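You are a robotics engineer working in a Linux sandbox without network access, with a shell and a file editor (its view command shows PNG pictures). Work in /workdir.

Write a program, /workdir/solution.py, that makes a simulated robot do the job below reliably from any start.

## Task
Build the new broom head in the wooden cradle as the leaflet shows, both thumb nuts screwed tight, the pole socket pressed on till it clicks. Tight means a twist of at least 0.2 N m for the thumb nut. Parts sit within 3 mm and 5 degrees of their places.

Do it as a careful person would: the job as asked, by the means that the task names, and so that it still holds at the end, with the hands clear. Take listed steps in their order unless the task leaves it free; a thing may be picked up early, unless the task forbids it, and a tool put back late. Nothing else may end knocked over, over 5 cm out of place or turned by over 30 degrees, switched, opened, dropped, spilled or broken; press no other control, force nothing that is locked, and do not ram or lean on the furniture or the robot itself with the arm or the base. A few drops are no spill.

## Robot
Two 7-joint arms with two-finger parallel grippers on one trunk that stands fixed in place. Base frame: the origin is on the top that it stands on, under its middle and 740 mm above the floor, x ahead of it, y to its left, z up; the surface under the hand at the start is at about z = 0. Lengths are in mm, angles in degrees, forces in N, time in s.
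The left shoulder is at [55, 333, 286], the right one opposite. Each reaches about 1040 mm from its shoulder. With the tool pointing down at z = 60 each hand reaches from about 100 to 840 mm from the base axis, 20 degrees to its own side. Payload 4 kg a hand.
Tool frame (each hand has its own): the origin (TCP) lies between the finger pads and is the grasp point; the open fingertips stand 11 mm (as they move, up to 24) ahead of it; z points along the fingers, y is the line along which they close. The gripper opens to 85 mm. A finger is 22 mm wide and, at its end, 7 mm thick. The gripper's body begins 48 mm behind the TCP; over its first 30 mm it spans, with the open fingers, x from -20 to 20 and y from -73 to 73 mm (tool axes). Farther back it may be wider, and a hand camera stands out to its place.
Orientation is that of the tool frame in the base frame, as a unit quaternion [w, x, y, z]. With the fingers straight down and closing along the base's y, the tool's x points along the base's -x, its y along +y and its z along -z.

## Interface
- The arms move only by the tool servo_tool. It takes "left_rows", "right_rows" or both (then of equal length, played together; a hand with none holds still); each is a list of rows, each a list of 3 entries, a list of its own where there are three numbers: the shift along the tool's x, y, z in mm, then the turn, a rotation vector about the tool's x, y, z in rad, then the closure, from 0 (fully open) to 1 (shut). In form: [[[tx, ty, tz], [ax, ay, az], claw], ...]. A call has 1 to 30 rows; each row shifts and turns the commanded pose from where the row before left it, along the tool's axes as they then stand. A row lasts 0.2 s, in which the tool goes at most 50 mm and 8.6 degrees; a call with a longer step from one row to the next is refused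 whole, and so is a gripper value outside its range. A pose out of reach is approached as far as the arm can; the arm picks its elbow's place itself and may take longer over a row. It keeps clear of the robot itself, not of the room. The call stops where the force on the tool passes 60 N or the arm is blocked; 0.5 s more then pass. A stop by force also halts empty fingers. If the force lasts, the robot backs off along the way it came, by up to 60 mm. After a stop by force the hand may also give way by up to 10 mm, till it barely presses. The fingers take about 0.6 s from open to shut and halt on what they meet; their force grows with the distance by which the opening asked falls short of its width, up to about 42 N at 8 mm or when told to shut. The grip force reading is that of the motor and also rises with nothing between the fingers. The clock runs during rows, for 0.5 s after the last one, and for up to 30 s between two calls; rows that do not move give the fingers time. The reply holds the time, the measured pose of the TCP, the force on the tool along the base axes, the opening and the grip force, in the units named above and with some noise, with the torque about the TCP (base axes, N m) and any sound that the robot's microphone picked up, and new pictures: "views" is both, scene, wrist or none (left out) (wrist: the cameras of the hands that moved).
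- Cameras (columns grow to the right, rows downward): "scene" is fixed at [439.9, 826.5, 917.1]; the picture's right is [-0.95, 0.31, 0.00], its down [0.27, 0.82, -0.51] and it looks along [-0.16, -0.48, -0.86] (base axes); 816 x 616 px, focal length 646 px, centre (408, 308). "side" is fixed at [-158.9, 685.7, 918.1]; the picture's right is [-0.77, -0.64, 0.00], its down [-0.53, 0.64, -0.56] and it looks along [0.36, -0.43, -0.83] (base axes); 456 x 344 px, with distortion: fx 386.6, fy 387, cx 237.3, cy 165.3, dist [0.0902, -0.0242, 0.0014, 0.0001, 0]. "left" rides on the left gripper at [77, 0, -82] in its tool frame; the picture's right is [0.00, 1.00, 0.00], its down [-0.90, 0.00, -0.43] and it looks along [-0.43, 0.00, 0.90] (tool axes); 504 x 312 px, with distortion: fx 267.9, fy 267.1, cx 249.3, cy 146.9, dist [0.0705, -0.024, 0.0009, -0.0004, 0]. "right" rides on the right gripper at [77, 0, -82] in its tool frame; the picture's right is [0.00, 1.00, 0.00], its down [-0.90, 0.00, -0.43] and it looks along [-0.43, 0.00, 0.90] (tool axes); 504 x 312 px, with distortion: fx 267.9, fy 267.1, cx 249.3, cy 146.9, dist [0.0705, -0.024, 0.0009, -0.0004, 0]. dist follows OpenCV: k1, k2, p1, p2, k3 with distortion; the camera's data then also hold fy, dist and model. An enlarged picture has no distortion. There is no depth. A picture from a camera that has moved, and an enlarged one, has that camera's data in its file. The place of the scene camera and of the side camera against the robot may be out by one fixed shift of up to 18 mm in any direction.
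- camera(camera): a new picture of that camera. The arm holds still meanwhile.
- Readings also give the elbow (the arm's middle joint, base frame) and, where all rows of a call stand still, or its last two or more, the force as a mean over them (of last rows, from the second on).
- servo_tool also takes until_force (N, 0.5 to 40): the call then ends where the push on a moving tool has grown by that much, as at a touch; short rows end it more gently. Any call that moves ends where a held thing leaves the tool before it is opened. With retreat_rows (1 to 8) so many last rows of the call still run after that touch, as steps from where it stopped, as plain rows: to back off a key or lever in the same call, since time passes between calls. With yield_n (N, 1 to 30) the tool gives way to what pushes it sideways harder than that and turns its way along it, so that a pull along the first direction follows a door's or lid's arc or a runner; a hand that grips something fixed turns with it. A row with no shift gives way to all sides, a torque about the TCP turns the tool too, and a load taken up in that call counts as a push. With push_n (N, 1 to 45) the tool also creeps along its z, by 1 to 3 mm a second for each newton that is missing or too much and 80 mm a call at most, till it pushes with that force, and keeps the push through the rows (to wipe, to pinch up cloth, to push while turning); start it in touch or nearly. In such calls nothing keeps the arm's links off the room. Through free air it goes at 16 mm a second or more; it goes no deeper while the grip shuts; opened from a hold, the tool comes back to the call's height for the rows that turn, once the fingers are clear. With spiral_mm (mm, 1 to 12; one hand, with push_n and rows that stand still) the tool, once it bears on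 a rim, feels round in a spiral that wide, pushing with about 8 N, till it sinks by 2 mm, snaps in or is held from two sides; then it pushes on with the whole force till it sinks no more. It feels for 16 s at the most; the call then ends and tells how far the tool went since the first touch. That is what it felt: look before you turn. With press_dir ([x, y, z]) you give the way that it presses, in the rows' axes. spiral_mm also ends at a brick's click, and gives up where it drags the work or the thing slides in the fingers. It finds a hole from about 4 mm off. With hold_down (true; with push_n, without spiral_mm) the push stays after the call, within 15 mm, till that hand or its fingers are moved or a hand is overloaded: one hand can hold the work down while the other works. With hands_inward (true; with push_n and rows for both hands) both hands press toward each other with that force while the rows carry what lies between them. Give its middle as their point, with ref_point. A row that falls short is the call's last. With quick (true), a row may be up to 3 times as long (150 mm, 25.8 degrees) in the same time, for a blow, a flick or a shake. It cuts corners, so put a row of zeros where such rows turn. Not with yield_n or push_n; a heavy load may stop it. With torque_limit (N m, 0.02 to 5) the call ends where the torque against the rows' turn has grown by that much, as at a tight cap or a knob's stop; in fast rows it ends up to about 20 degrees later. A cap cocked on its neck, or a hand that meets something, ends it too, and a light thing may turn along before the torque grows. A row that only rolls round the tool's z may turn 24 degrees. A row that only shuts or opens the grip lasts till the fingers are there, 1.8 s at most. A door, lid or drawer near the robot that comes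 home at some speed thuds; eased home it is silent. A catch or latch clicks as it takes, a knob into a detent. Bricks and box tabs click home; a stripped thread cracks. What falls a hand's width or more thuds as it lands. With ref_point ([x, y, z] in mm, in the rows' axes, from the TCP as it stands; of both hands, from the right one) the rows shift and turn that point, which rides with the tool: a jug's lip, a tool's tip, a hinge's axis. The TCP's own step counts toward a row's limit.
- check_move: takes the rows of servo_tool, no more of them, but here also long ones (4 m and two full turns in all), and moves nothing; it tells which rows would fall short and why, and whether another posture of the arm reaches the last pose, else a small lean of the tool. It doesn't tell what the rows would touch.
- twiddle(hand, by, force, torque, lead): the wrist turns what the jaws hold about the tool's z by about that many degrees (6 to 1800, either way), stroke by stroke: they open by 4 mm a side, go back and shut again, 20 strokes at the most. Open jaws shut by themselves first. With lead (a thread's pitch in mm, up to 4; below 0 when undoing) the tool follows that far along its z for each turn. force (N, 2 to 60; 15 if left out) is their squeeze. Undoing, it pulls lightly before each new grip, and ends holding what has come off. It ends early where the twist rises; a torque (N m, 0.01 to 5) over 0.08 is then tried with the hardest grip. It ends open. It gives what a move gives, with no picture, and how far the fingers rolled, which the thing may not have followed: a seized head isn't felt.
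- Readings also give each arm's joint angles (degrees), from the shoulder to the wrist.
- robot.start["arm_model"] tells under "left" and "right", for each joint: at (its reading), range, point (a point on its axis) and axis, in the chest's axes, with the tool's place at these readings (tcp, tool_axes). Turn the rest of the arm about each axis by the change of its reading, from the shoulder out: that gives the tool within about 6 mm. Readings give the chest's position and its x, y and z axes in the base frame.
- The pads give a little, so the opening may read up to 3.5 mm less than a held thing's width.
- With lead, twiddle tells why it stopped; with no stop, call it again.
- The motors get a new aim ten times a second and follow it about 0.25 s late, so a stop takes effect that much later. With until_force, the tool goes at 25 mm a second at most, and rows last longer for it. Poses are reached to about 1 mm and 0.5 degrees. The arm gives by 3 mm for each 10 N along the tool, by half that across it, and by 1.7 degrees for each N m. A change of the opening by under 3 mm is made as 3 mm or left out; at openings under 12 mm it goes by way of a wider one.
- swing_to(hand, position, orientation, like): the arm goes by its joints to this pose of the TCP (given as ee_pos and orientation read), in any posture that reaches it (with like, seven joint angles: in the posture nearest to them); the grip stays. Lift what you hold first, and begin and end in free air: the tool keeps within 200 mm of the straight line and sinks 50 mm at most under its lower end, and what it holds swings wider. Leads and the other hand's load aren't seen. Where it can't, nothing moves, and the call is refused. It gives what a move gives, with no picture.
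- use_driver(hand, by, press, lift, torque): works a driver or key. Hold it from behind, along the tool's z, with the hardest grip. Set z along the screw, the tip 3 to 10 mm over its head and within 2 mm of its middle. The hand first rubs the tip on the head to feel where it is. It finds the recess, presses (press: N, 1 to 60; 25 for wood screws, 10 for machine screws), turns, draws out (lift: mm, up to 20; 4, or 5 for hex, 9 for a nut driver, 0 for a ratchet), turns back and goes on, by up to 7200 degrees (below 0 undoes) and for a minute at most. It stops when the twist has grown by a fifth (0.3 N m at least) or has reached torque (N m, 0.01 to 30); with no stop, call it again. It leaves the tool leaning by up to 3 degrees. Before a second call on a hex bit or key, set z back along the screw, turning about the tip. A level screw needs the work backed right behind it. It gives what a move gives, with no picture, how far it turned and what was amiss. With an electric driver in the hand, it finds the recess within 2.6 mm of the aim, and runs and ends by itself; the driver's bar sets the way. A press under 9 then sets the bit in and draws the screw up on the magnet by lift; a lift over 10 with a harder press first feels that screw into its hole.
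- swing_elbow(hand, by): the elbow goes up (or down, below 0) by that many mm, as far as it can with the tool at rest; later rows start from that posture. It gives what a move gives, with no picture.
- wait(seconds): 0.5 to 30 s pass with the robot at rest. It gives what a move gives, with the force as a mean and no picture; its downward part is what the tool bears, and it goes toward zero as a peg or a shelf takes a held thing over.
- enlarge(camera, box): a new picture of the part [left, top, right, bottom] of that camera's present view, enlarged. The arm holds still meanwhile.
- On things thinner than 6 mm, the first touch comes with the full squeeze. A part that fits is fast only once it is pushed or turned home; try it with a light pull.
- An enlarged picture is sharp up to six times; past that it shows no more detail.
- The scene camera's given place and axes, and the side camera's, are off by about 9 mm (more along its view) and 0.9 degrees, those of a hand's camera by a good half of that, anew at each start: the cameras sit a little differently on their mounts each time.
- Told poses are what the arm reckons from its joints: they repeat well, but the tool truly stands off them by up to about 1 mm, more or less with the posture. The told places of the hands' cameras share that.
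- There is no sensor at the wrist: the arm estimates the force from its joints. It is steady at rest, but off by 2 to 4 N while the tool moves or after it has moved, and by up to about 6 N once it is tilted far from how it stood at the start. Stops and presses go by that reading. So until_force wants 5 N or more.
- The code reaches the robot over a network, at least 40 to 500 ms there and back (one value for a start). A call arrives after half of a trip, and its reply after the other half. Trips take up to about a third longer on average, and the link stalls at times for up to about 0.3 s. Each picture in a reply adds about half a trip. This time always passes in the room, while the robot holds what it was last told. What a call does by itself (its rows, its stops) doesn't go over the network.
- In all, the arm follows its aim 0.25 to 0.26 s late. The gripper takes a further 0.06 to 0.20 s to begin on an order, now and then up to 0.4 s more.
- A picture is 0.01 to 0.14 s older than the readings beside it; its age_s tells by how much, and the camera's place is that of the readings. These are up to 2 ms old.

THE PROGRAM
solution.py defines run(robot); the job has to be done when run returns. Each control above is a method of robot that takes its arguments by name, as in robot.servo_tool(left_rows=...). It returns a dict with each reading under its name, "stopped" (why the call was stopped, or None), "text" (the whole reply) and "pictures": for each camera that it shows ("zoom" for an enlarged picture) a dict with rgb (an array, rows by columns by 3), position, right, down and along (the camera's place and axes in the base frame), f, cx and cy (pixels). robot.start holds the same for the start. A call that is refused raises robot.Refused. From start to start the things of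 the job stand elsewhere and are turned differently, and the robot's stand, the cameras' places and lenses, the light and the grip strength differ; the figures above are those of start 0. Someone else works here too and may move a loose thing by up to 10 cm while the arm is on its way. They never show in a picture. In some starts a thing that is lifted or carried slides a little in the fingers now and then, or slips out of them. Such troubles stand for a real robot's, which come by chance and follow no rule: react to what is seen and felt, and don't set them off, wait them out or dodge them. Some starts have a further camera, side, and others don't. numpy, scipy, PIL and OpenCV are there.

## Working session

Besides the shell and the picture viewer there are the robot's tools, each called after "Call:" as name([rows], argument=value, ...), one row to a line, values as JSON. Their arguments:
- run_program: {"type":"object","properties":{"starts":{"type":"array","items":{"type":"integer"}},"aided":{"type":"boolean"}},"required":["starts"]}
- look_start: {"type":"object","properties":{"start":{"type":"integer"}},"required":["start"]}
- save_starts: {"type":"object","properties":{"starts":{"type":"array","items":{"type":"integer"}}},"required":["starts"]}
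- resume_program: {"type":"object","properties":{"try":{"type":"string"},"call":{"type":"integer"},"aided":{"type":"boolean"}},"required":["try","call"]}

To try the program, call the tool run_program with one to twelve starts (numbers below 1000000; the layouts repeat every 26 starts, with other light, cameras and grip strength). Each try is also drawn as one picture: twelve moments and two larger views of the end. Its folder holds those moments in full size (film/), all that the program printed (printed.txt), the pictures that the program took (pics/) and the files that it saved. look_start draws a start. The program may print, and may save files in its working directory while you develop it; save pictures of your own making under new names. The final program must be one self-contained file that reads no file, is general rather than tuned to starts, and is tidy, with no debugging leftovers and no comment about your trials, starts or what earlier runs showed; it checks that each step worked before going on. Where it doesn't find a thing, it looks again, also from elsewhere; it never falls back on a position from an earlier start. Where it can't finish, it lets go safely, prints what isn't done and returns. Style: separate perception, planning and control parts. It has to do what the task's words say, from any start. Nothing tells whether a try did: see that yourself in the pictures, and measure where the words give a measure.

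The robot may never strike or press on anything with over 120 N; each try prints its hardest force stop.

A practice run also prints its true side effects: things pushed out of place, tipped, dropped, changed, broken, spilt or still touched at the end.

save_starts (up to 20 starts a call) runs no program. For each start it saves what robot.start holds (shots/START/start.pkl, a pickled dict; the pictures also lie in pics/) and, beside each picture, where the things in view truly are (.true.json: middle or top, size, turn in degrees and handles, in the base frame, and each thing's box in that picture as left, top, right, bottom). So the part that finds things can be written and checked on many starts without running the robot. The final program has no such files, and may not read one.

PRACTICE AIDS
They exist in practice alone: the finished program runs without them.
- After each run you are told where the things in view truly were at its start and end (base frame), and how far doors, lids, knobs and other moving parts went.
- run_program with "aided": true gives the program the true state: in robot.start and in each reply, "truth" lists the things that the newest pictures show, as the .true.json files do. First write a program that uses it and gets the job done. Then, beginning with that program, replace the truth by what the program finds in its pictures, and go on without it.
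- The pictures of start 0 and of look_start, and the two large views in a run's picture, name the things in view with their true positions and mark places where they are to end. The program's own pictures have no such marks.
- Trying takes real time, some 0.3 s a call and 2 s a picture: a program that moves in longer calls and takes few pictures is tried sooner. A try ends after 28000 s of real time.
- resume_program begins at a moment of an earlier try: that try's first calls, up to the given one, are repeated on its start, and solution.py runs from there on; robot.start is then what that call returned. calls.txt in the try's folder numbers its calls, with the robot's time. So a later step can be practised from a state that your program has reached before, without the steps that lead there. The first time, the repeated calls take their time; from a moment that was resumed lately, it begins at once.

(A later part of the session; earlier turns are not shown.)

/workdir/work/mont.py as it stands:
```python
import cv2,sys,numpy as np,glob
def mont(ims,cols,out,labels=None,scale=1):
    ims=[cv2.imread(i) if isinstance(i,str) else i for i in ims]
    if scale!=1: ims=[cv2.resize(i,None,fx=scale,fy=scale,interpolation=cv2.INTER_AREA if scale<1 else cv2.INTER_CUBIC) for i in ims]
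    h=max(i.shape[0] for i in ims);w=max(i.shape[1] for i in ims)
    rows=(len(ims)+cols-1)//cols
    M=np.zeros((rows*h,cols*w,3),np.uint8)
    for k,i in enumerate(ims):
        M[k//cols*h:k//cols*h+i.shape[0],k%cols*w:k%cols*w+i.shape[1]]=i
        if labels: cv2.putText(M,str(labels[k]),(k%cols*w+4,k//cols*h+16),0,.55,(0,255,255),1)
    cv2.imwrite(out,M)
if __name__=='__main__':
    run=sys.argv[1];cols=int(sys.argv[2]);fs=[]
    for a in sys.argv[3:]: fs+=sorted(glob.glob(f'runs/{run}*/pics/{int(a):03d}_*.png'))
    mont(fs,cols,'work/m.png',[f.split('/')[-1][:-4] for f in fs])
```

View /workdir/work/m.png

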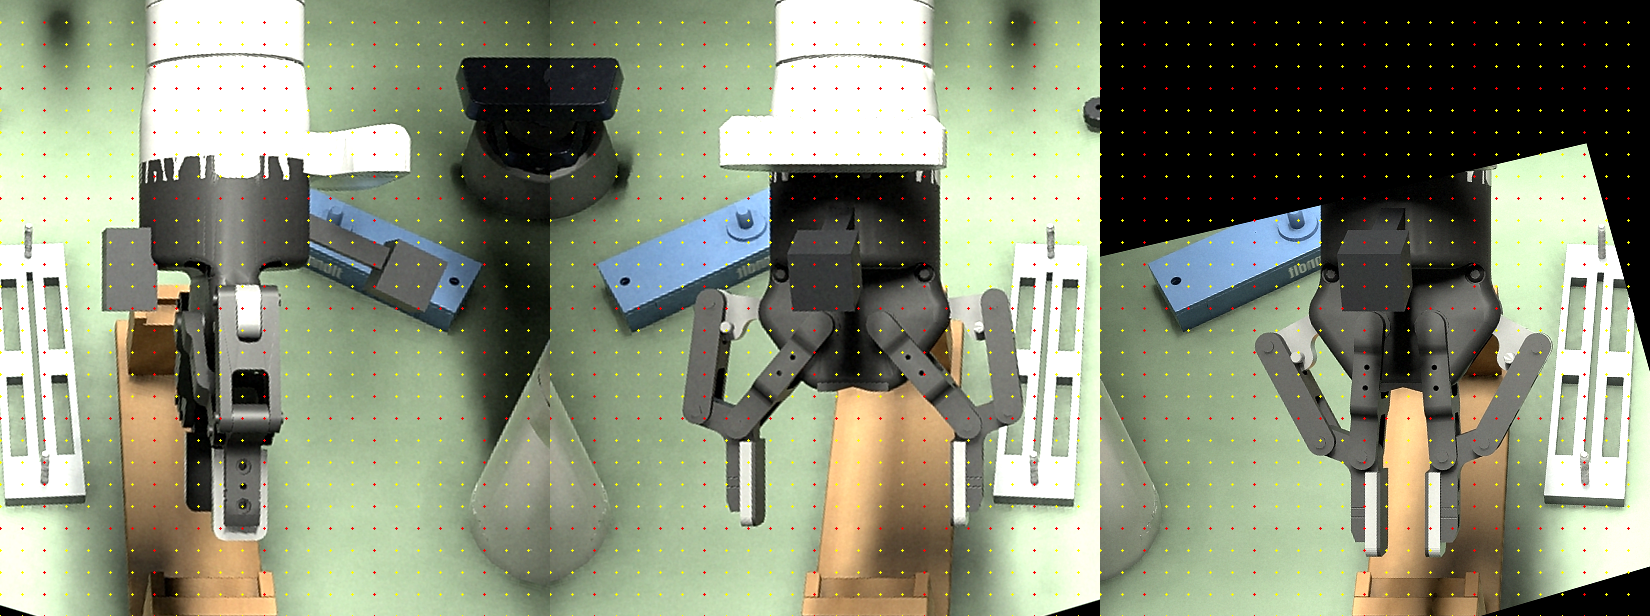

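Call:
resume_program(try="006_start0", call=23, aided=true)

```text
start 0: the program ran to its end; ended at 271 s after 39 calls; force stops 0; side effects: none; picture: runs/007_start0/film.png
truly, at the start (base frame, mm): slotted frame middle [406.0, 201.0, 25.0], turned -87.0 degrees; bristle block middle [168.0, 611.0, 50.0], turned -108.0 degrees; bristle block middle [221.0, 594.0, 50.0], turned -108.0 degrees; bristle block middle [138.0, 516.0, 50.0], turned -108.0 degrees; bristle block middle [191.0, 499.0, 50.0], turned -108.0 degrees; squeegee strip middle [419.0, 609.0, 50.0], turned -89.0 degrees; head cover middle [173.0, 79.0, 23.0], turned -32.0 degrees; thumb nut middle [522.0, -15.0, 8.0], turned 11.0 degrees; thumb nut middle [451.0, -61.0, 8.0], turned -166.0 degrees; pole socket middle [531.0, 52.0, 15.0], turned -27.0 degrees; bristle holder middle [179.0, 555.0, 18.0], turned -108.0 degrees; strip holder middle [418.0, 609.0, 15.0], turned -89.0 degrees; leaflet middle [619.0, 311.0, 133.0], turned -89.0 degrees; refill carton middle [660.0, -130.0, 60.0], turned -96.0 degrees
truly, at the end (base frame, mm): slotted frame middle [299.0, 309.0, 99.0], turned -90.0 degrees; bristle block middle [168.0, 611.0, 50.0], turned -108.0 degrees; bristle block middle [221.0, 594.0, 50.0], turned -108.0 degrees; bristle block middle [138.0, 516.0, 50.0], turned -108.0 degrees; bristle block middle [191.0, 499.0, 50.0], turned -108.0 degrees; squeegee strip middle [419.0, 609.0, 50.0], turned -89.0 degrees; head cover middle [299.0, 309.0, 109.0], turned 91.0 degrees; thumb nut middle [522.0, -15.0, 8.0], turned 11.0 degrees; thumb nut middle [299.0, 207.0, 120.0], turned 73.0 degrees; pole socket middle [531.0, 52.0, 15.0], turned -27.0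 degrees; bristle holder middle [179.0, 555.0, 18.0], turned -108.0 degrees; leaflet middle [619.0, 311.0, 133.0], turned -89.0 degrees; strip holder middle [418.0, 609.0, 15.0], turned -89.0 degrees
[2.1, -0.9, -0.1] w 72.3 0.1 
    [-54.0, 1.9, 11.3, 100.5, -0.7, 77.9, -114.5]
swing right t 67.8 at [450.8 -60.5 129.4] err [-0.2  0.5 -0.6] [ 0.1  0.  -0.1] F [0.7, -0.7, 1.0] w 85.3 0.1 
    [15.0, 37.3, -30.6, 95.0, 22.3, 53.8, 146.2]
[{'name': 'thumb nut', 'centre': [522.0, -15.0, 8.0], 'size': [27.0, 27.0, 16.0], 'yaw': 11.0, 'tilt': 0, 'foot_top_z': [0.0, 16.0]}, {'name': 'thumb nut', 'centre': [451.0, -61.0, 8.0], 'size': [27.0, 27.0, 16.0], 'yaw': -166.0, 'tilt': 0, 'foot_top_z': [0.0, 16.0]}]
grip right t 69.1 at [450.8 -60.7 129.7] err [-0.2  0.3 -0.3] [ 0.1  0.  -0.1] F [1.0, -0.8, 0.8] w 49.9 0.0 
go right t 71.5 at [451.2 -60.9  25.4] err [ 0.2  0.1 -0.6] [ 0.1  0.  -0.1] F [0.7, -1.2, 1.5] w 49.9 0.1 
grip right t 72.8 at [450.5 -61.1  26.1] err [-0.5 -0.1  0.1] [ 0.1  0.  -0.1] F [0.1, -0.8, 1.3] w 26.8 42.1 
go right t 75.3 at [451.1 -61.2 176.1] err [ 0.1 -0.2  0.1] [ 0.1  0.  -0.1] F [0.4, -0.4, -0.7] w 26.8 42.5 
swing right t 83.4 at [299.2 207.3 189.9] err [ 0.1  0.1 -0.1] [ 0.  -0.2  0.3] F [-1.6, -1.2, 1.4] w 26.8 42.1 
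    [41.6, 56.8, -63.3, 62.7, 48.8, 85.3, 5.9]
go right t 85.1 at [299.8 207.1 159.8] err [ 0.7 -0.1 -0.2] [-0.1 -0.1 -0.2] F [-0.6, -0.5, 1.9] w 26.8 41.9 
go right t 88.9 at [298.8 207.1 143.7] err [-0.3 -0.1  8.7] [ 0.  -0.2 -0.2] F [0.1, -0.3, 1.3] w 26.8 41.5 stopped in row 15 (right hand): the force on the tool changed by as much as
go right t 96.8 at [298.6 208.7 143.1] err [-0.2  1.6 -0.6] [-0.5  0.1  0.2] F [-0.4, -1.5, 1.5] w 26.8 41.3 stopped in row 5 (right hand): it sank and bears again, or is held from two the right tool went since the first touch: [0.0, 1.8, -0.6]
twiddle right t 159.1 at [298.4 208.7 140.1] err [-0.2  0.  -3. ] [  0.4  -0.3 139.6] F [-0.4, 0.5, 0.5] w 40.3 0.0  fingers rolled: 940.0 strokes: 6
[79.1, 46.9, 26.6, 70.1, -21.0, 66.9, -172.4] [-0.06, -0.12, -0.16] 250
twiddle right t 230.4 at [298.1 208.  138.6] err [-0.5 -0.7 -4.5] [-6.000e-01  1.000e-01  1.389e+02] F [-0.6, -0.2, 0.6] w 40.3 0.0  fingers rolled: 900.0 strokes: 6
[81.0, 47.6, 29.9, 70.0, -22.9, 67.7, -172.0] [0.03, -0.16, -0.11] 405
twiddle right t 269.5 at [299.  206.3 137.9] err [ 0.4 -2.4 -5.2] [   1.5   -1.4 -131.8] F [0.1, 1.5, -0.5] w 39.3 0.1 the twist at the wrist rose to the torque asked for fingers rolled: 322.0 strokes: 4
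[71.0, 45.7, 9.0, 69.5, -5.9, 65.0, -94.1] [-0.21, 0.07, -0.08] 489
go right t 270.8 at [298.4 206.5 218.2] err [-0.6  0.2  0.3] [0. 0. 0.] F [0.1, -0.1, 0.4] w 51.2 0.2 
491.84639596939087
```

```bash
cd /workdir
head -12 runs/007*/printed.txt | sed 's/, / /g' | cut -c1-220; ls runs/007*/pics/*.png | xargs -n1 basename | tr '\n' ' '
```

```text
swing left t 52.4 at [298.9 309.  200.1] err [-0.5 -0.2  0.1] [ 0.2 -0.  -0. ] F [1.0 -1.3 -1.0] w 55.9 42.1 
    [8.7 -0.8 3.8 129.6 0.2 51.2 -94.8]
go left t 54.0 at [299.3 309.4 159.8] err [-0.1  0.2 -0.2] [ 0.2 -0.  -0. ] F [1.2 -1.0 -1.0] w 55.9 41.3 
go left t 59.6 at [300.  309.6 116.4] err [0.6 0.4 6.4] [ 0.2 -0.  -0. ] F [1.3 -0.9 -0.7] w 55.9 42.1 stopped in row 25 (left hand): the force on the tool changed by as much as 
grip left t 60.7 at [300.  309.6 116.3] err [ 0.   0.  -0.1] [0. 0. 0.] F [1.6 -1.2 -1.1] w 72.3 0.0 
go left t 62.0 at [299.1 309.2 216. ] err [-0.9 -0.4 -0.4] [-0.1 -0.1 -0. ] F [0.6 0.3 -0.3] w 72.3 0.0 
swing left t 65.5 at [199.4 620.2 329.6] err [-0.6  0.2 -0.4] [-0.3 -0.2 -0.1] F [2.1 -0.9 -0.1] w 72.3 0.1 
    [-54.0 1.9 11.3 100.5 -0.7 77.9 -114.5]
swing right t 67.8 at [450.8 -60.5 129.4] err [-0.2  0.5 -0.6] [ 0.1  0.  -0.1] F [0.7 -0.7 1.0] w 85.3 0.1 
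    [15.0 37.3 -30.6 95.0 22.3 53.8 146.2]
[{'name': 'thumb nut' 'centre': [522.0 -15.0 8.0] 'size': [27.0 27.0 16.0] 'yaw': 11.0 'tilt': 0 'foot_top_z': [0.0 16.0]} {'name': 'thumb nut' 'centre': [451.0 -61.0 8.0] 'size': [27.0 27.0 16.0] 'yaw': -166.0 'tilt': 0
grip right t 69.1 at [450.8 -60.7 129.7] err [-0.2  0.3 -0.3] [ 0.1  0.  -0.1] F [1.0 -0.8 0.8] w 49.9 0.0 
031_scene.png 033_left.png 036_left.png 039_left.png 042_left.png 046_right.png 047_zoom.png 051_right.png 054_right.png 055_zoom.png 058_right.png 060_right.png 061_zoom.png 064_zoom.png 065_zoom.png 068_zoom.png 071_zoom.png 074_zoom.png 077_zoom.png 079_right.png 
```

```bash
cd /workdir; ls; ls work src runs; cat work/ex_base.py; cat work/u.py
```

```text
pics
runs
shots
solution.py
src
start0
work
runs:
002_start0
003_start0
004_start0
005_start0
006_start0
007_start0

src:

work:
a.py
a.txt
all0.png
all1.png
b.py
c.py
dimfit.py
ex_base.py
fit1.pkl
fit2.pkl
lay.png
lay.py
leaf.png
m.png
m1.png
m2.png
mont.py
u.py
import numpy as np, pickle, time
from scipy.spatial.transform import Rotation as Rot
LOG=[]
class Rec:
    def __init__(s,r):
        s.r=r; s.start=r.start; s.last=dict(r.start); s.last.update(r.wait(seconds=.5) if "left_ee_pos" not in r.start else {}); s.Refused=r.Refused; LOG.append(('start',{},r.start))
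    def __getattr__(s,n):
        def f(**k):
            o=getattr(s.r,n)(**k); LOG.append((n,k,o))
            s.last.update({a:b for a,b in o.items()})
            return o
        return f
def dump(): pickle.dump(LOG,open('log.pkl','wb'))
def pose(R,h):
    q=R.last[h+'_orientation']; return np.array(R.last[h+'_ee_pos']),Rot.from_quat([q[1],q[2],q[3],q[0]]).as_matrix()
def down(yaw,tilt=0):
    "tool x points along yaw (deg); tilt about tool y"
    a=np.radians(yaw); x=np.array([np.cos(a),np.sin(a),0]); z=np.array([0,0,-1.]); return np.c_[x,np.cross(z,x),z]@Rot.from_euler('y',tilt,degrees=True).as_matrix()
G={'left':0,'right':0}
def rows_to(p0,R0,p1,R1,g,step=40,astep=8):
    rv=Rot.from_matrix(R0.T@R1).as_rotvec(); n=int(max(1,np.ceil(np.linalg.norm(p1-p0)/step),np.ceil(np.degrees(np.linalg.norm(rv))/astep)))
    rows=[];Rk=R0
    for i in range(n):
        rows.append([(Rk.T@(p1-p0)/n).tolist(),(rv/n).tolist(),g]); Rk=Rk@Rot.from_rotvec(rv/n).as_matrix()
    return rows
def move(R,h,p=None,Rm=None,g=None,step=40,astep=8,say=True,**k):
    p0,R0=pose(R,h); p=p0 if p is None else np.array(p,float); Rm=R0 if Rm is None else Rm
    if g is not None: G[h]=g
    rows=rows_to(p0,R0,p,Rm,G[h],step,astep)
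    for i in range(0,len(rows),30):
        o=R.servo_tool(**{h+'_rows':rows[i:i+30]},**k)
        if o['stopped']: break
    p1,R1=pose(R,h)
    if say: print(h,'t',o['clock'],'at',p1,'err',np.round(p1-p,1),np.round(np.degrees(Rot.from_matrix(R1@Rm.T).as_rotvec()),2),'F',o[h+'_ft_force'],'w',o[h+'_gripper_width'],o[h+'_grip_force'],o['stopped'],o[h+'_joint angles'])
    return o
def quat(Rm):
    q=Rot.from_matrix(Rm).as_quat(); return [float(q[3]),float(q[0]),float(q[1]),float(q[2])]
MOUNT_R=np.array([[0,1,0],[-.9026,0,-.4305],[-.4305,0,.9026]]).T; MOUNT_T=np.array([77,0,-82.])
class Arm:
    def __init__(s,R,h): s.R=R;s.h=h;s.g=0;s.sync()
    def sync(s): s.p,s.M=pose(s.R,s.h)
    def say(s,tag,o):
        h=s.h;p1,R1=pose(s.R,h)
        extra=[l for l in o['text'].split('\n') if not l.startswith(('left','right','clock','chest','hardest','stops so','stopped'))]
        print(tag,h,'t',o['clock'],'at',p1,'err',np.round(p1-s.p,1),np.round(np.degrees(Rot.from_matrix(R1@s.M.T).as_rotvec()),1),'F',o[h+'_ft_force'],'w',o[h+'_gripper_width'],o[h+'_grip_force'],(o['stopped'] or '')[:75],*extra)
    def go(s,p=None,M=None,step=30,astep=8,tag='go',still=0,**k):
        p=s.p if p is None else np.array(p,float);M=s.M if M is None else M
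        rows=rows_to(s.p,s.M,p,M,s.g,step,astep)+[[[0,0,0],[0,0,0],s.g]]*still
        for i in range(0,len(rows),30):
            o=s.R.servo_tool(**{s.h+'_rows':rows[i:i+30]},**k)
            if o['stopped']: break
        s.p,s.M=p,M;s.say(tag,o)
        if o['stopped'] or 'push_n' in k: s.sync()
        return o
    def dz(s,d,**k): return s.go(s.p+[0,0,d],**k)
    def grip(s,w,tag='grip'): s.g=float(np.clip(1-w/85,0,1)); return s.go(tag=tag)
    def swing(s,p,M,like=None):
        k={} if like is None else dict(like=like)
        o=s.R.swing_to(hand=s.h,position=[float(x) for x in p],orientation=quat(M),**k);s.p,s.M=np.array(p,float),M;s.say('swing',o);print('   ',o[s.h+'_joint angles']);return o
    def look(s,eye,at,dn,like=None):
        z=np.array(at,float)-eye;z/=np.linalg.norm(z);x=np.cross(dn,z);x/=np.linalg.norm(x);C=np.c_[x,np.cross(z,x),z];M=C@MOUNT_R.T
        return s.swing(np.array(eye)-M@MOUNT_T,M,like)
    def pic(s,box=None):
        return s.R.camera(camera=s.h) if box is None else s.R.enlarge(camera=s.h,box=box)
import cv2,numpy as np,pickle,glob,sys
sys.path.insert(0,'/workdir/work')
from mont import mont
np.set_printoptions(precision=2,suppress=True,linewidth=170)
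def log(run): return pickle.load(open(glob.glob(f'/workdir/runs/{run}*/log.pkl')[0],'rb'))
def proj(p,X):
    d=X-p['position']; z=d@p['along']; x=d@p['right']/z; y=d@p['down']/z
    if 'dist' in p:
        k1,k2,p1,p2,k3=p['dist']; r=x*x+y*y; s=1+k1*r+k2*r*r
        x,y=x*s+2*p1*x*y+p2*(r+2*x*x),y*s+p1*(r+2*y*y)+2*p2*x*y
    return np.stack([p['f']*x+p['cx'],p.get('fy',p['f'])*y+p['cy']],-1)
def ortho(p,o,u,v,ur,vr,s=3,grid=10,gain=1.3):
    o,u,v=map(lambda a:np.array(a,float),(o,u,v))
    U,V=np.meshgrid(np.arange(ur[0],ur[1],1/s),np.arange(vr[1],vr[0],-1/s))
    m=proj(p,o+U[...,None]*u+V[...,None]*v).astype(np.float32)-.5
    im=cv2.remap(p['rgb'],m[...,0],m[...,1],cv2.INTER_CUBIC)[...,::-1]; im=np.clip(im*gain,0,255).astype(np.uint8).copy()
    for a in range(int(np.ceil(ur[0]/grid))*grid,ur[1],grid):
        for b in range(int(np.ceil(vr[0]/grid))*grid,vr[1],grid):
            cv2.circle(im,(int((a-ur[0])*s),int((vr[1]-b)*s)),1,(0,0,255) if a%50==0 or b%50==0 else (0,255,255),-1)
    return im
```

```bash
cd /workdir; cat work/dimfit.py; cat work/lay.py; cat work/mont.py
```

```text
"""dev: joint fit of part dimensions, poses, camera mounts"""
from u import *
from scipy.spatial.transform import Rotation as Rot
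def rv(w): return Rot.from_rotvec(w).as_matrix()
def T(R=np.eye(3),t=(0,0,0)):
    M=np.eye(4);M[:3,:3]=R;M[:3,3]=t;return M
def Tz(x,y,z,yaw): return T(rv([0,0,np.radians(yaw)]),(x,y,z))
def B(x0,x1,y0,y1,z0,z1): return [[min(x0,x1),min(y0,y1),z0],[max(x0,x1),max(y0,y1),z1]]
def frame(d):
    b=[]
    for s in(1,-1):
        b+=[B(-d['L'],d['L'],s*d['y2'],s*d['W'],0,d['T']),B(-d['L'],d['L'],s*d['y0'],s*d['y1'],0,d['T']),B(s*d['x0'],s*d['L'],-d['W'],d['W'],0,d['T']),B(-d['x1'],d['x1'],s*d['y0'],s*d['W'],0,d['T'])]
        b+=[B(t*d['x2'],t*d['L'],s*d['y0'],s*d['W'],0,d['T']) for t in(1,-1)]
    return b,[(s*d['sx'],0,d['T'],d['sh'],d['sr'],d['sr']) for s in(1,-1)],[]
def cradle(d):
    b=[B(-d['BL'],d['BL'],-d['BW'],d['BW'],0,d['BT'])]
    for s in(1,-1):
        b+=[B(s*d['x0'],s*d['x2'],-d['W'],d['W'],1,d['zf']),B(s*d['x1'],s*d['x2'],-d['W'],d['W'],1,d['zt'])]+[B(s*d['x0'],s*d['x2'],t*d['w'],t*d['W'],1,d['zt']) for t in(1,-1)]
    return b,[],[]
def block(d):
    return [B(-d['L'],d['L'],-d['W'],d['W'],d['z1'],d['z2']),B(-d['tl'],d['tl'],-d['tw'],d['tw'],d['z2']-1,d['z3']),B(-d['bl'],d['bl'],-d['bw'],d['bw'],d['z0'],d['z1']+1)],[],[]
def holder(d): return [B(-d['L'],d['L'],-d['W'],d['W'],0,d['H'])],[],[]
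def cover(d): return [B(-d['L'],d['L'],-d['W'],d['W'],0,d['H'])],[(0,0,d['H'],d['zb'],d['rb'],d['rb']),(0,0,d['zb'],d['zs'],d['rs'],d['rs'])],[(s*d['hx'],0,d['H'],d['hr'],1) for s in(1,-1)]
def nut(d): return [],[(0,0,d['z0'],d['H'],d['r'],d['r'])],[(0,0,d['H'],d['hr'],1)]
def socket(d): return [],[(0,0,0,d['H'],d['r0'],d['r1'])],[(0,0,0,d['h0'],-1),(0,0,d['H'],d['h1'],1)]
def inside(P,b): return ((P[:,None]>b[None,:,0])&(P[:,None]<b[None,:,1])).all(-1).any(1)
def blocked(P,eye,b,c):
    d=eye-P; d/=np.linalg.norm(d,axis=1)[:,None]; d[np.abs(d)<1e-9]=1e-9; hit=np.zeros(len(P),bool)
    if len(b):
        t0=(b[None,:,0]+.02-P[:,None])/d[:,None];t1=(b[None,:,1]-.02-P[:,None])/d[:,None]
        hit|=(np.minimum(t0,t1).max(-1).clip(0.3)<np.maximum(t0,t1).min(-1)).any(1)
    for x,y,z0,z1,r0,r1 in c:
        ts=np.r_[np.arange(.6,6,.6),np.arange(6,200,2.)]
        Q=P[:,None]+ts[None,:,None]*d[:,None]; f=(Q[...,2]-z0)/(z1-z0)
        hit|=((f>.001)&(f<.999)&(np.hypot(Q[...,0]-x,Q[...,1]-y)<r0+(r1-r0)*f-.1)).any(1)
    return hit
def samples(fn,d,eye,ref,step=3):
    "points, tangents for dims d; layout is taken from ref dims"
    b,c,r=fn(d);b=np.array(b,float).reshape(-1,2,3);b0=np.array(fn(ref)[0],float).reshape(-1,2,3);P=[];D=[];N=[]
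    for bb,b00 in zip(b,b0):
        for a in range(3):
            n=int((b00[1,a]-b00[0,a])/step)
            if n<1: continue
            o=[k for k in range(3) if k!=a]
            for i in(0,1):
                for j in(0,1):
                    w=np.zeros((n,3));w[:,a]=(np.arange(n)+.5)/n;w[:,o[0]]=i;w[:,o[1]]=j
                    P.append(bb[0]*(1-w)+bb[1]*w);D.append(np.tile(np.eye(3)[a],(n,1)));N.append(np.full(n,a))
    def ring(x,y,z,rad,k):
        t=np.arange(20)*np.pi/10+.05;P.append(np.c_[x+rad*np.cos(t),y+rad*np.sin(t),np.full(20,z)]);D.append(np.c_[-np.sin(t),np.cos(t),0*t]);N.append(np.full(20,k))
    for x,y,z0,z1,r0,r1 in c:
        ring(x,y,z0,r0,-1);ring(x,y,z1,r1,-1)
        e=eye[:2]-(x,y);q=(r0+(r1-r0)*(eye[2]-z0)/(z1-z0))/np.linalg.norm(e);f=np.linspace(.1,.9,8)
        for s in(1,-1):
            t=np.arctan2(e[1],e[0])+s*np.arccos(np.clip(q,-1,1));rad=r0+(r1-r0)*f
            P.append(np.c_[x+rad*np.cos(t),y+rad*np.sin(t),z0+(z1-z0)*f]);dd=P[-1][-1]-P[-1][0];D.append(np.tile(dd/np.linalg.norm(dd),(8,1)));N.append(np.full(8,-1))
    for x,y,z,rad,s in r: ring(x,y,z,rad,-1)
    P,D,N=map(np.concatenate,(P,D,N))
    return P,D,N,b,c
def keep(P,N,b):
    ok=np.ones(len(P),bool)
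    for a in range(3):
        m=N==a
        if not m.any(): continue
        o=[k for k in range(3) if k!=a];cnt=0
        for i in(-1,1):
            for j in(-1,1):
                e=np.zeros(3);e[o]=i*.1,j*.1;cnt=cnt+inside(P[m]+e,b)
        ok[m]=cnt%2==1
    _,u=np.unique(np.round(P/1.5),axis=0,return_index=True);m=np.zeros(len(P),bool);m[u]=1
    return ok&(m|(N<0))
FING=np.array([B(-13,13,s*41,s*62,-60,14) for s in(1,-1)],float)
MOUNT=T(np.array([[0,1,0],[-.9026,0,-.4305],[-.4305,0,.9026]]).T,(77,0,-82))
class V:
    def __init__(s,p,cam):
        s.p=p;s.cam=cam;s.T0=T(Rot.from_matrix(np.c_[p['right'],p['down'],p['along']]).as_matrix(),p['position']);s.e=np.zeros(6);s.img=cv2.GaussianBlur(p['rgb'].astype(np.float32),(0,0),.6)
        s.kind=cam+('z' if 'dist' not in p else '')
    def T(s,S): c=S[s.cam]; return T(np.eye(3),s.e[:3])@s.T0@T(rv(c[3:]+s.e[3:]),c[:3])
    def px(s,S,X):
        M=s.T(S);k=S[s.kind+'k'];q=dict(s.p,position=M[:3,3],right=M[:3,0],down=M[:3,1],along=M[:3,2]);u=proj(q,X)
        c=np.array([q['cx'],q['cy']]);w=(u-c)/q['f'];return c+(u-c)*(1+k[0]+k[1]*(w*w).sum(-1,keepdims=True))
def search(v,uv,t,R):
    n=np.c_[-t[:,1],t[:,0]];s=np.arange(-R-1,R+1.01,.5)
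    Q=uv[:,None,None]+s[None,:,None,None]*n[:,None,None]+np.array([-1,0,1])[None,None,:,None]*t[:,None,None]-.5
    I=cv2.remap(v.img,Q[...,0].reshape(len(uv),-1).astype(np.float32),Q[...,1].reshape(len(uv),-1).astype(np.float32),cv2.INTER_CUBIC).reshape(len(uv),len(s),3,3).mean(2)
    g=np.linalg.norm(I[:,2:]-I[:,:-2],axis=-1);s=s[1:-1]
    pk=(g[:,1:-1]>g[:,:-2])&(g[:,1:-1]>=g[:,2:])&(g[:,1:-1]>3)
    sc=np.where(pk,np.sqrt(g[:,1:-1])*np.exp(-.5*(s[1:-1]/(R*.6))**2),0);k=sc.argmax(1)+1;i=np.arange(len(uv))
    a,b,c=g[i,k-1],g[i,k],g[i,k+1];off=s[k]+.25*(a-c)/np.minimum(a-2*b+c,-1e-6)
    return uv+off[:,None]*n,n,sc.max(1)>0,b
def solve(views,objs,dims,fixed,S,ranges,freek=True,pe=.3,verbose=True):
    """objs: list of dict(kind,fn,T,dof,views,hand)"""
    for R in ranges:
        ref={k:dict(d) for k,d in dims.items()};obs=[]
        W=lambda o,v:(o['T'] if 'rel' not in o else o['rel'](v,S)@o['T'])
        for vi,v in enumerate(views):
            C=v.T(S)
            for oi,o in enumerate(objs):
                if 'views' in o and vi not in o['views']: continue
                Tm=W(o,v);eye=(np.linalg.inv(Tm)@C)[:3,3];P,D,N,b,c=samples(o['fn'],dims[o['kind']],eye,ref[o['kind']]);X=P@Tm[:3,:3].T+Tm[:3,3]
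                z=(X-C[:3,3])@C[:3,2];uv=v.px(S,X);H,Wd=v.img.shape[:2]
                ok=keep(P,N,b)&(z>30)&(uv>5).all(1)&(uv<(Wd-5,H-5)).all(1)&(np.linalg.norm(X-C[:3,3],axis=1)<z*1.6)
                for o2 in objs:
                    if not ok.any() or('views' in o2 and vi not in o2['views']): continue
                    I=np.linalg.inv(W(o2,v));b2,c2,_=o2['fn'](dims[o2['kind']]);ok[ok]&=~blocked(X[ok]@I[:3,:3].T+I[:3,3],(I@C)[:3,3],np.array(b2,float).reshape(-1,2,3),c2)
                if v.cam!='scene' and ok.any(): I=np.linalg.inv(C@np.linalg.inv(MOUNT));ok[ok]&=~blocked(X[ok]@I[:3,:3].T+I[:3,3],MOUNT[:3,3],FING,[])
                if ok.sum()<10: continue
                t=v.px(S,X[ok]+D[ok]@Tm[:3,:3].T)-uv[ok];t/=np.linalg.norm(t,axis=1)[:,None]
                q,n,f,g=search(v,uv[ok],t,R*(1.5 if v.p['f']>400 and R>2 else 1));idx=np.where(ok)[0][f]
                if len(idx)>5: obs.append([vi,oi,eye,idx,q[f],n[f],np.minimum(g[f]/15,1),P[idx]])
        par=[('c',k,i,(5 if i<3 else .01)*(2 if k=='scene' else 1)) for k in S if not k.endswith('k') for i in range(6)]+[('c',k,i,.01 if freek else 1e-7) for k in S if k.endswith('k') for i in range(2)]
        par+=[('v',vi,i,pe if i<3 else .0005) for vi in range(len(views)) for i in range(6)]+[('o',oi,i,1e3) for oi,o in enumerate(objs) for i in o['dof']]+[('d',k,n,2) for k in dims for n in dims[k] if (k,n) not in fixed and k not in fixed]
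        def res(ob,Tm=None,P=None):
            v=views[ob[0]];Tm=W(objs[ob[1]],v);P=ob[7] if P is None else P;return((v.px(S,P@Tm[:3,:3].T+Tm[:3,3])-ob[4])*ob[5]).sum(1)
        def add(p,x):
            if p[0]=='c':S[p[1]][p[2]]+=x
            if p[0]=='v':views[p[1]].e[p[2]]+=x
            if p[0]=='d':dims[p[1]][p[2]]+=x
            if p[0]=='o':
                o=objs[p[1]];e=np.eye(3)[p[2]%3]*x
                if p[2]<3:o['T'][:3,3]+=e
                else:o['T'][:3,:3]=rv(e)@o['T'][:3,:3]
        r0=[res(ob) for ob in obs];ofs=np.cumsum([0]+[len(r) for r in r0]);J=np.zeros((ofs[-1],len(par)),np.float32)
        for j,p in enumerate(par):
            add(p,1e-4)
            for m,ob in enumerate(obs):
                v=views[ob[0]];o=objs[ob[1]]
                if (p[0]=='c' and p[1] in(v.cam,v.kind+'k'))or(p[0]=='v' and p[1]==ob[0])or(p[0]=='o' and p[1]==ob[1]): J[ofs[m]:ofs[m+1],j]=(res(ob)-r0[m])/1e-4
                if p[0]=='d' and p[1]==o['kind']: J[ofs[m]:ofs[m+1],j]=(res(ob,P=samples(o['fn'],dims[o['kind']],ob[2],ref[o['kind']])[0][ob[3]])-r0[m])/1e-4
            add(p,-1e-4)
        r=np.concatenate(r0);w0=np.concatenate([ob[6] for ob in obs]);x=np.zeros(len(par));sg=np.array([p[3] for p in par],float)
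        if R>3: sg[[p[0]=='d' for p in par]]=.02
        cur=np.array([S[p[1]][p[2]] if p[0]=='c' else views[p[1]].e[p[2]] if p[0]=='v' else 0 for p in par])
        for it in range(4):
            e=r+J@x;w=w0/(1+(e/(R*.3))**2)**2/.8**2;A=(J.T*w).astype(float)@J+np.diag(sg**-2.);x=np.linalg.solve(A,-(J.T*w)@r-cur/sg**2)
        for p,d in zip(par,x):add(p,d)
        if verbose: print(R,len(r),'med',np.median(np.abs(e)).round(3),'step',np.abs(x).max().round(2))
    return obs
def draw(v,vi,obs,objs,S,sc=2):
    im=cv2.resize(np.clip(v.p['rgb'][...,::-1]*1.3,0,255).astype(np.uint8),None,fx=sc,fy=sc,interpolation=cv2.INTER_CUBIC)
    for ob in obs:
        if ob[0]!=vi: continue
        o=objs[ob[1]];Tm=(o['T'] if 'rel' not in o else o['rel'](v,S)@o['T']);uv=v.px(S,ob[7]@Tm[:3,:3].T+Tm[:3,3]);e=np.abs(((uv-ob[4])*ob[5]).sum(1))
        for a,b in zip(uv,e): cv2.circle(im,(int(a[0]*sc),int(a[1]*sc)),1,(0,255,0) if b<.6 else(0,0,255),-1)
    return im
def views_of(L):
    out=[]
    for i,(n,k,o) in enumerate(L):
        for c,p in o.get('pictures',{}).items():
            cam=k['camera'] if c=='zoom' else c
            v=V(p,cam);v.i=i;out.append(v)
    return out
def newS(cams): 
    S={}
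    for c in cams: S[c]=np.zeros(6);S[c+'k']=np.zeros(2);S[c+'zk']=np.zeros(2)
    return S
DIMS=dict(frame=dict(L=114,W=28,T=10,x0=86.7,x1=11.5,x2=81,y0=2.7,y1=10.3,y2=22.9,sx=102,sh=49,sr=3),
 cradle=dict(BL=150,BW=44,BT=8,x0=99,x1=115.5,x2=128,W=38,w=29,zf=72,zt=80),
 block=dict(L=37,W=7.5,z1=71,z2=75,z3=88,tl=18,tw=4.5,bl=33,bw=5.5,z0=30),strip=dict(L=88,W=4,z1=71,z2=75,z3=88,tl=15,tw=4,bl=85,bw=1.5,z0=24),
 bh=dict(L=100,W=50,H=36),sh=dict(L=100,W=25,H=30),cover=dict(L=114,W=28,H=27,zb=29,rb=15,zs=45,rs=6,hx=102,hr=3.6),nut=dict(z0=3,H=16,r=13,hr=3))
import cv2, numpy as np, pickle, json,sys
def things(s):
    d=pickle.load(open(f'shots/{s}/start.pkl','rb'))
    seen={}
    for c in d['pictures']:
        for t in json.load(open(f'shots/{s}/pics/000_{c}.true.json'))['things']:
            seen[(t['name'],tuple(t['centre']))]=t
    return d,list(seen.values())
if __name__=='__main__':
    col={'slotted frame':(200,200,200),'bristle block':(0,200,0),'squeegee strip':(0,128,255),'head cover':(255,100,0),'thumb nut':(255,0,255),'pole socket':(255,255,0),'bristle holder':(50,100,150),'strip holder':(50,100,150),'leaflet':(255,255,255),'refill carton':(0,100,0)}
    L=[];k=0.27
    P=lambda x,y:(int((850-y)*k),int((760-x)*k))
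    for s in range(20):
        d,T=things(s)
        im=np.full((int(860*k),int(1600*k),3),30,np.uint8)
        for t in T:
            sz=t['size'];a=np.radians(t['yaw'])
            if t['name']=='pole socket': sz=[30,30]
            u=np.array([np.cos(a),np.sin(a)]);v=np.array([-u[1],u[0]])
            pts=[P(*(np.array(t['centre'][:2])+u*i*sz[0]/2+v*j*sz[1]/2)) for i,j in((1,1),(1,-1),(-1,-1),(-1,1))]
            cv2.polylines(im,[np.array(pts)],True,col.get(t['name'],(0,0,255)),1)
        for c in((60,330),(60,-330),(0,0)): cv2.circle(im,P(*c),int(47*k),(150,150,150),1)
        for h in('left','right'): cv2.drawMarker(im,P(*d[h+'_ee_pos'][:2]),(0,0,255),0,8)
        cv2.putText(im,str(s),(5,20),0,.7,(0,255,255),2)
        cv2.rectangle(im,(0,0),(im.shape[1]-1,im.shape[0]-1),(90,90,90))
        L.append(im)
    cv2.imwrite('work/lay.png',np.vstack([np.hstack(L[i*4:i*4+4]) for i in range(5)]))
import cv2,sys,numpy as np,glob
def mont(ims,cols,out,labels=None,scale=1):
    ims=[cv2.imread(i) if isinstance(i,str) else i for i in ims]
    if scale!=1: ims=[cv2.resize(i,None,fx=scale,fy=scale,interpolation=cv2.INTER_AREA if scale<1 else cv2.INTER_CUBIC) for i in ims]
    h=max(i.shape[0] for i in ims);w=max(i.shape[1] for i in ims)
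    rows=(len(ims)+cols-1)//cols
    M=np.zeros((rows*h,cols*w,3),np.uint8)
    for k,i in enumerate(ims):
        M[k//cols*h:k//cols*h+i.shape[0],k%cols*w:k%cols*w+i.shape[1]]=i
        if labels: cv2.putText(M,str(labels[k]),(k%cols*w+4,k//cols*h+16),0,.55,(0,255,255),1)
    cv2.imwrite(out,M)
if __name__=='__main__':
    run=sys.argv[1];cols=int(sys.argv[2]);fs=[]
    for a in sys.argv[3:]: fs+=sorted(glob.glob(f'runs/{run}*/pics/{int(a):03d}_*.png'))
    mont(fs,cols,'work/m.png',[f.split('/')[-1][:-4] for f in fs])
```

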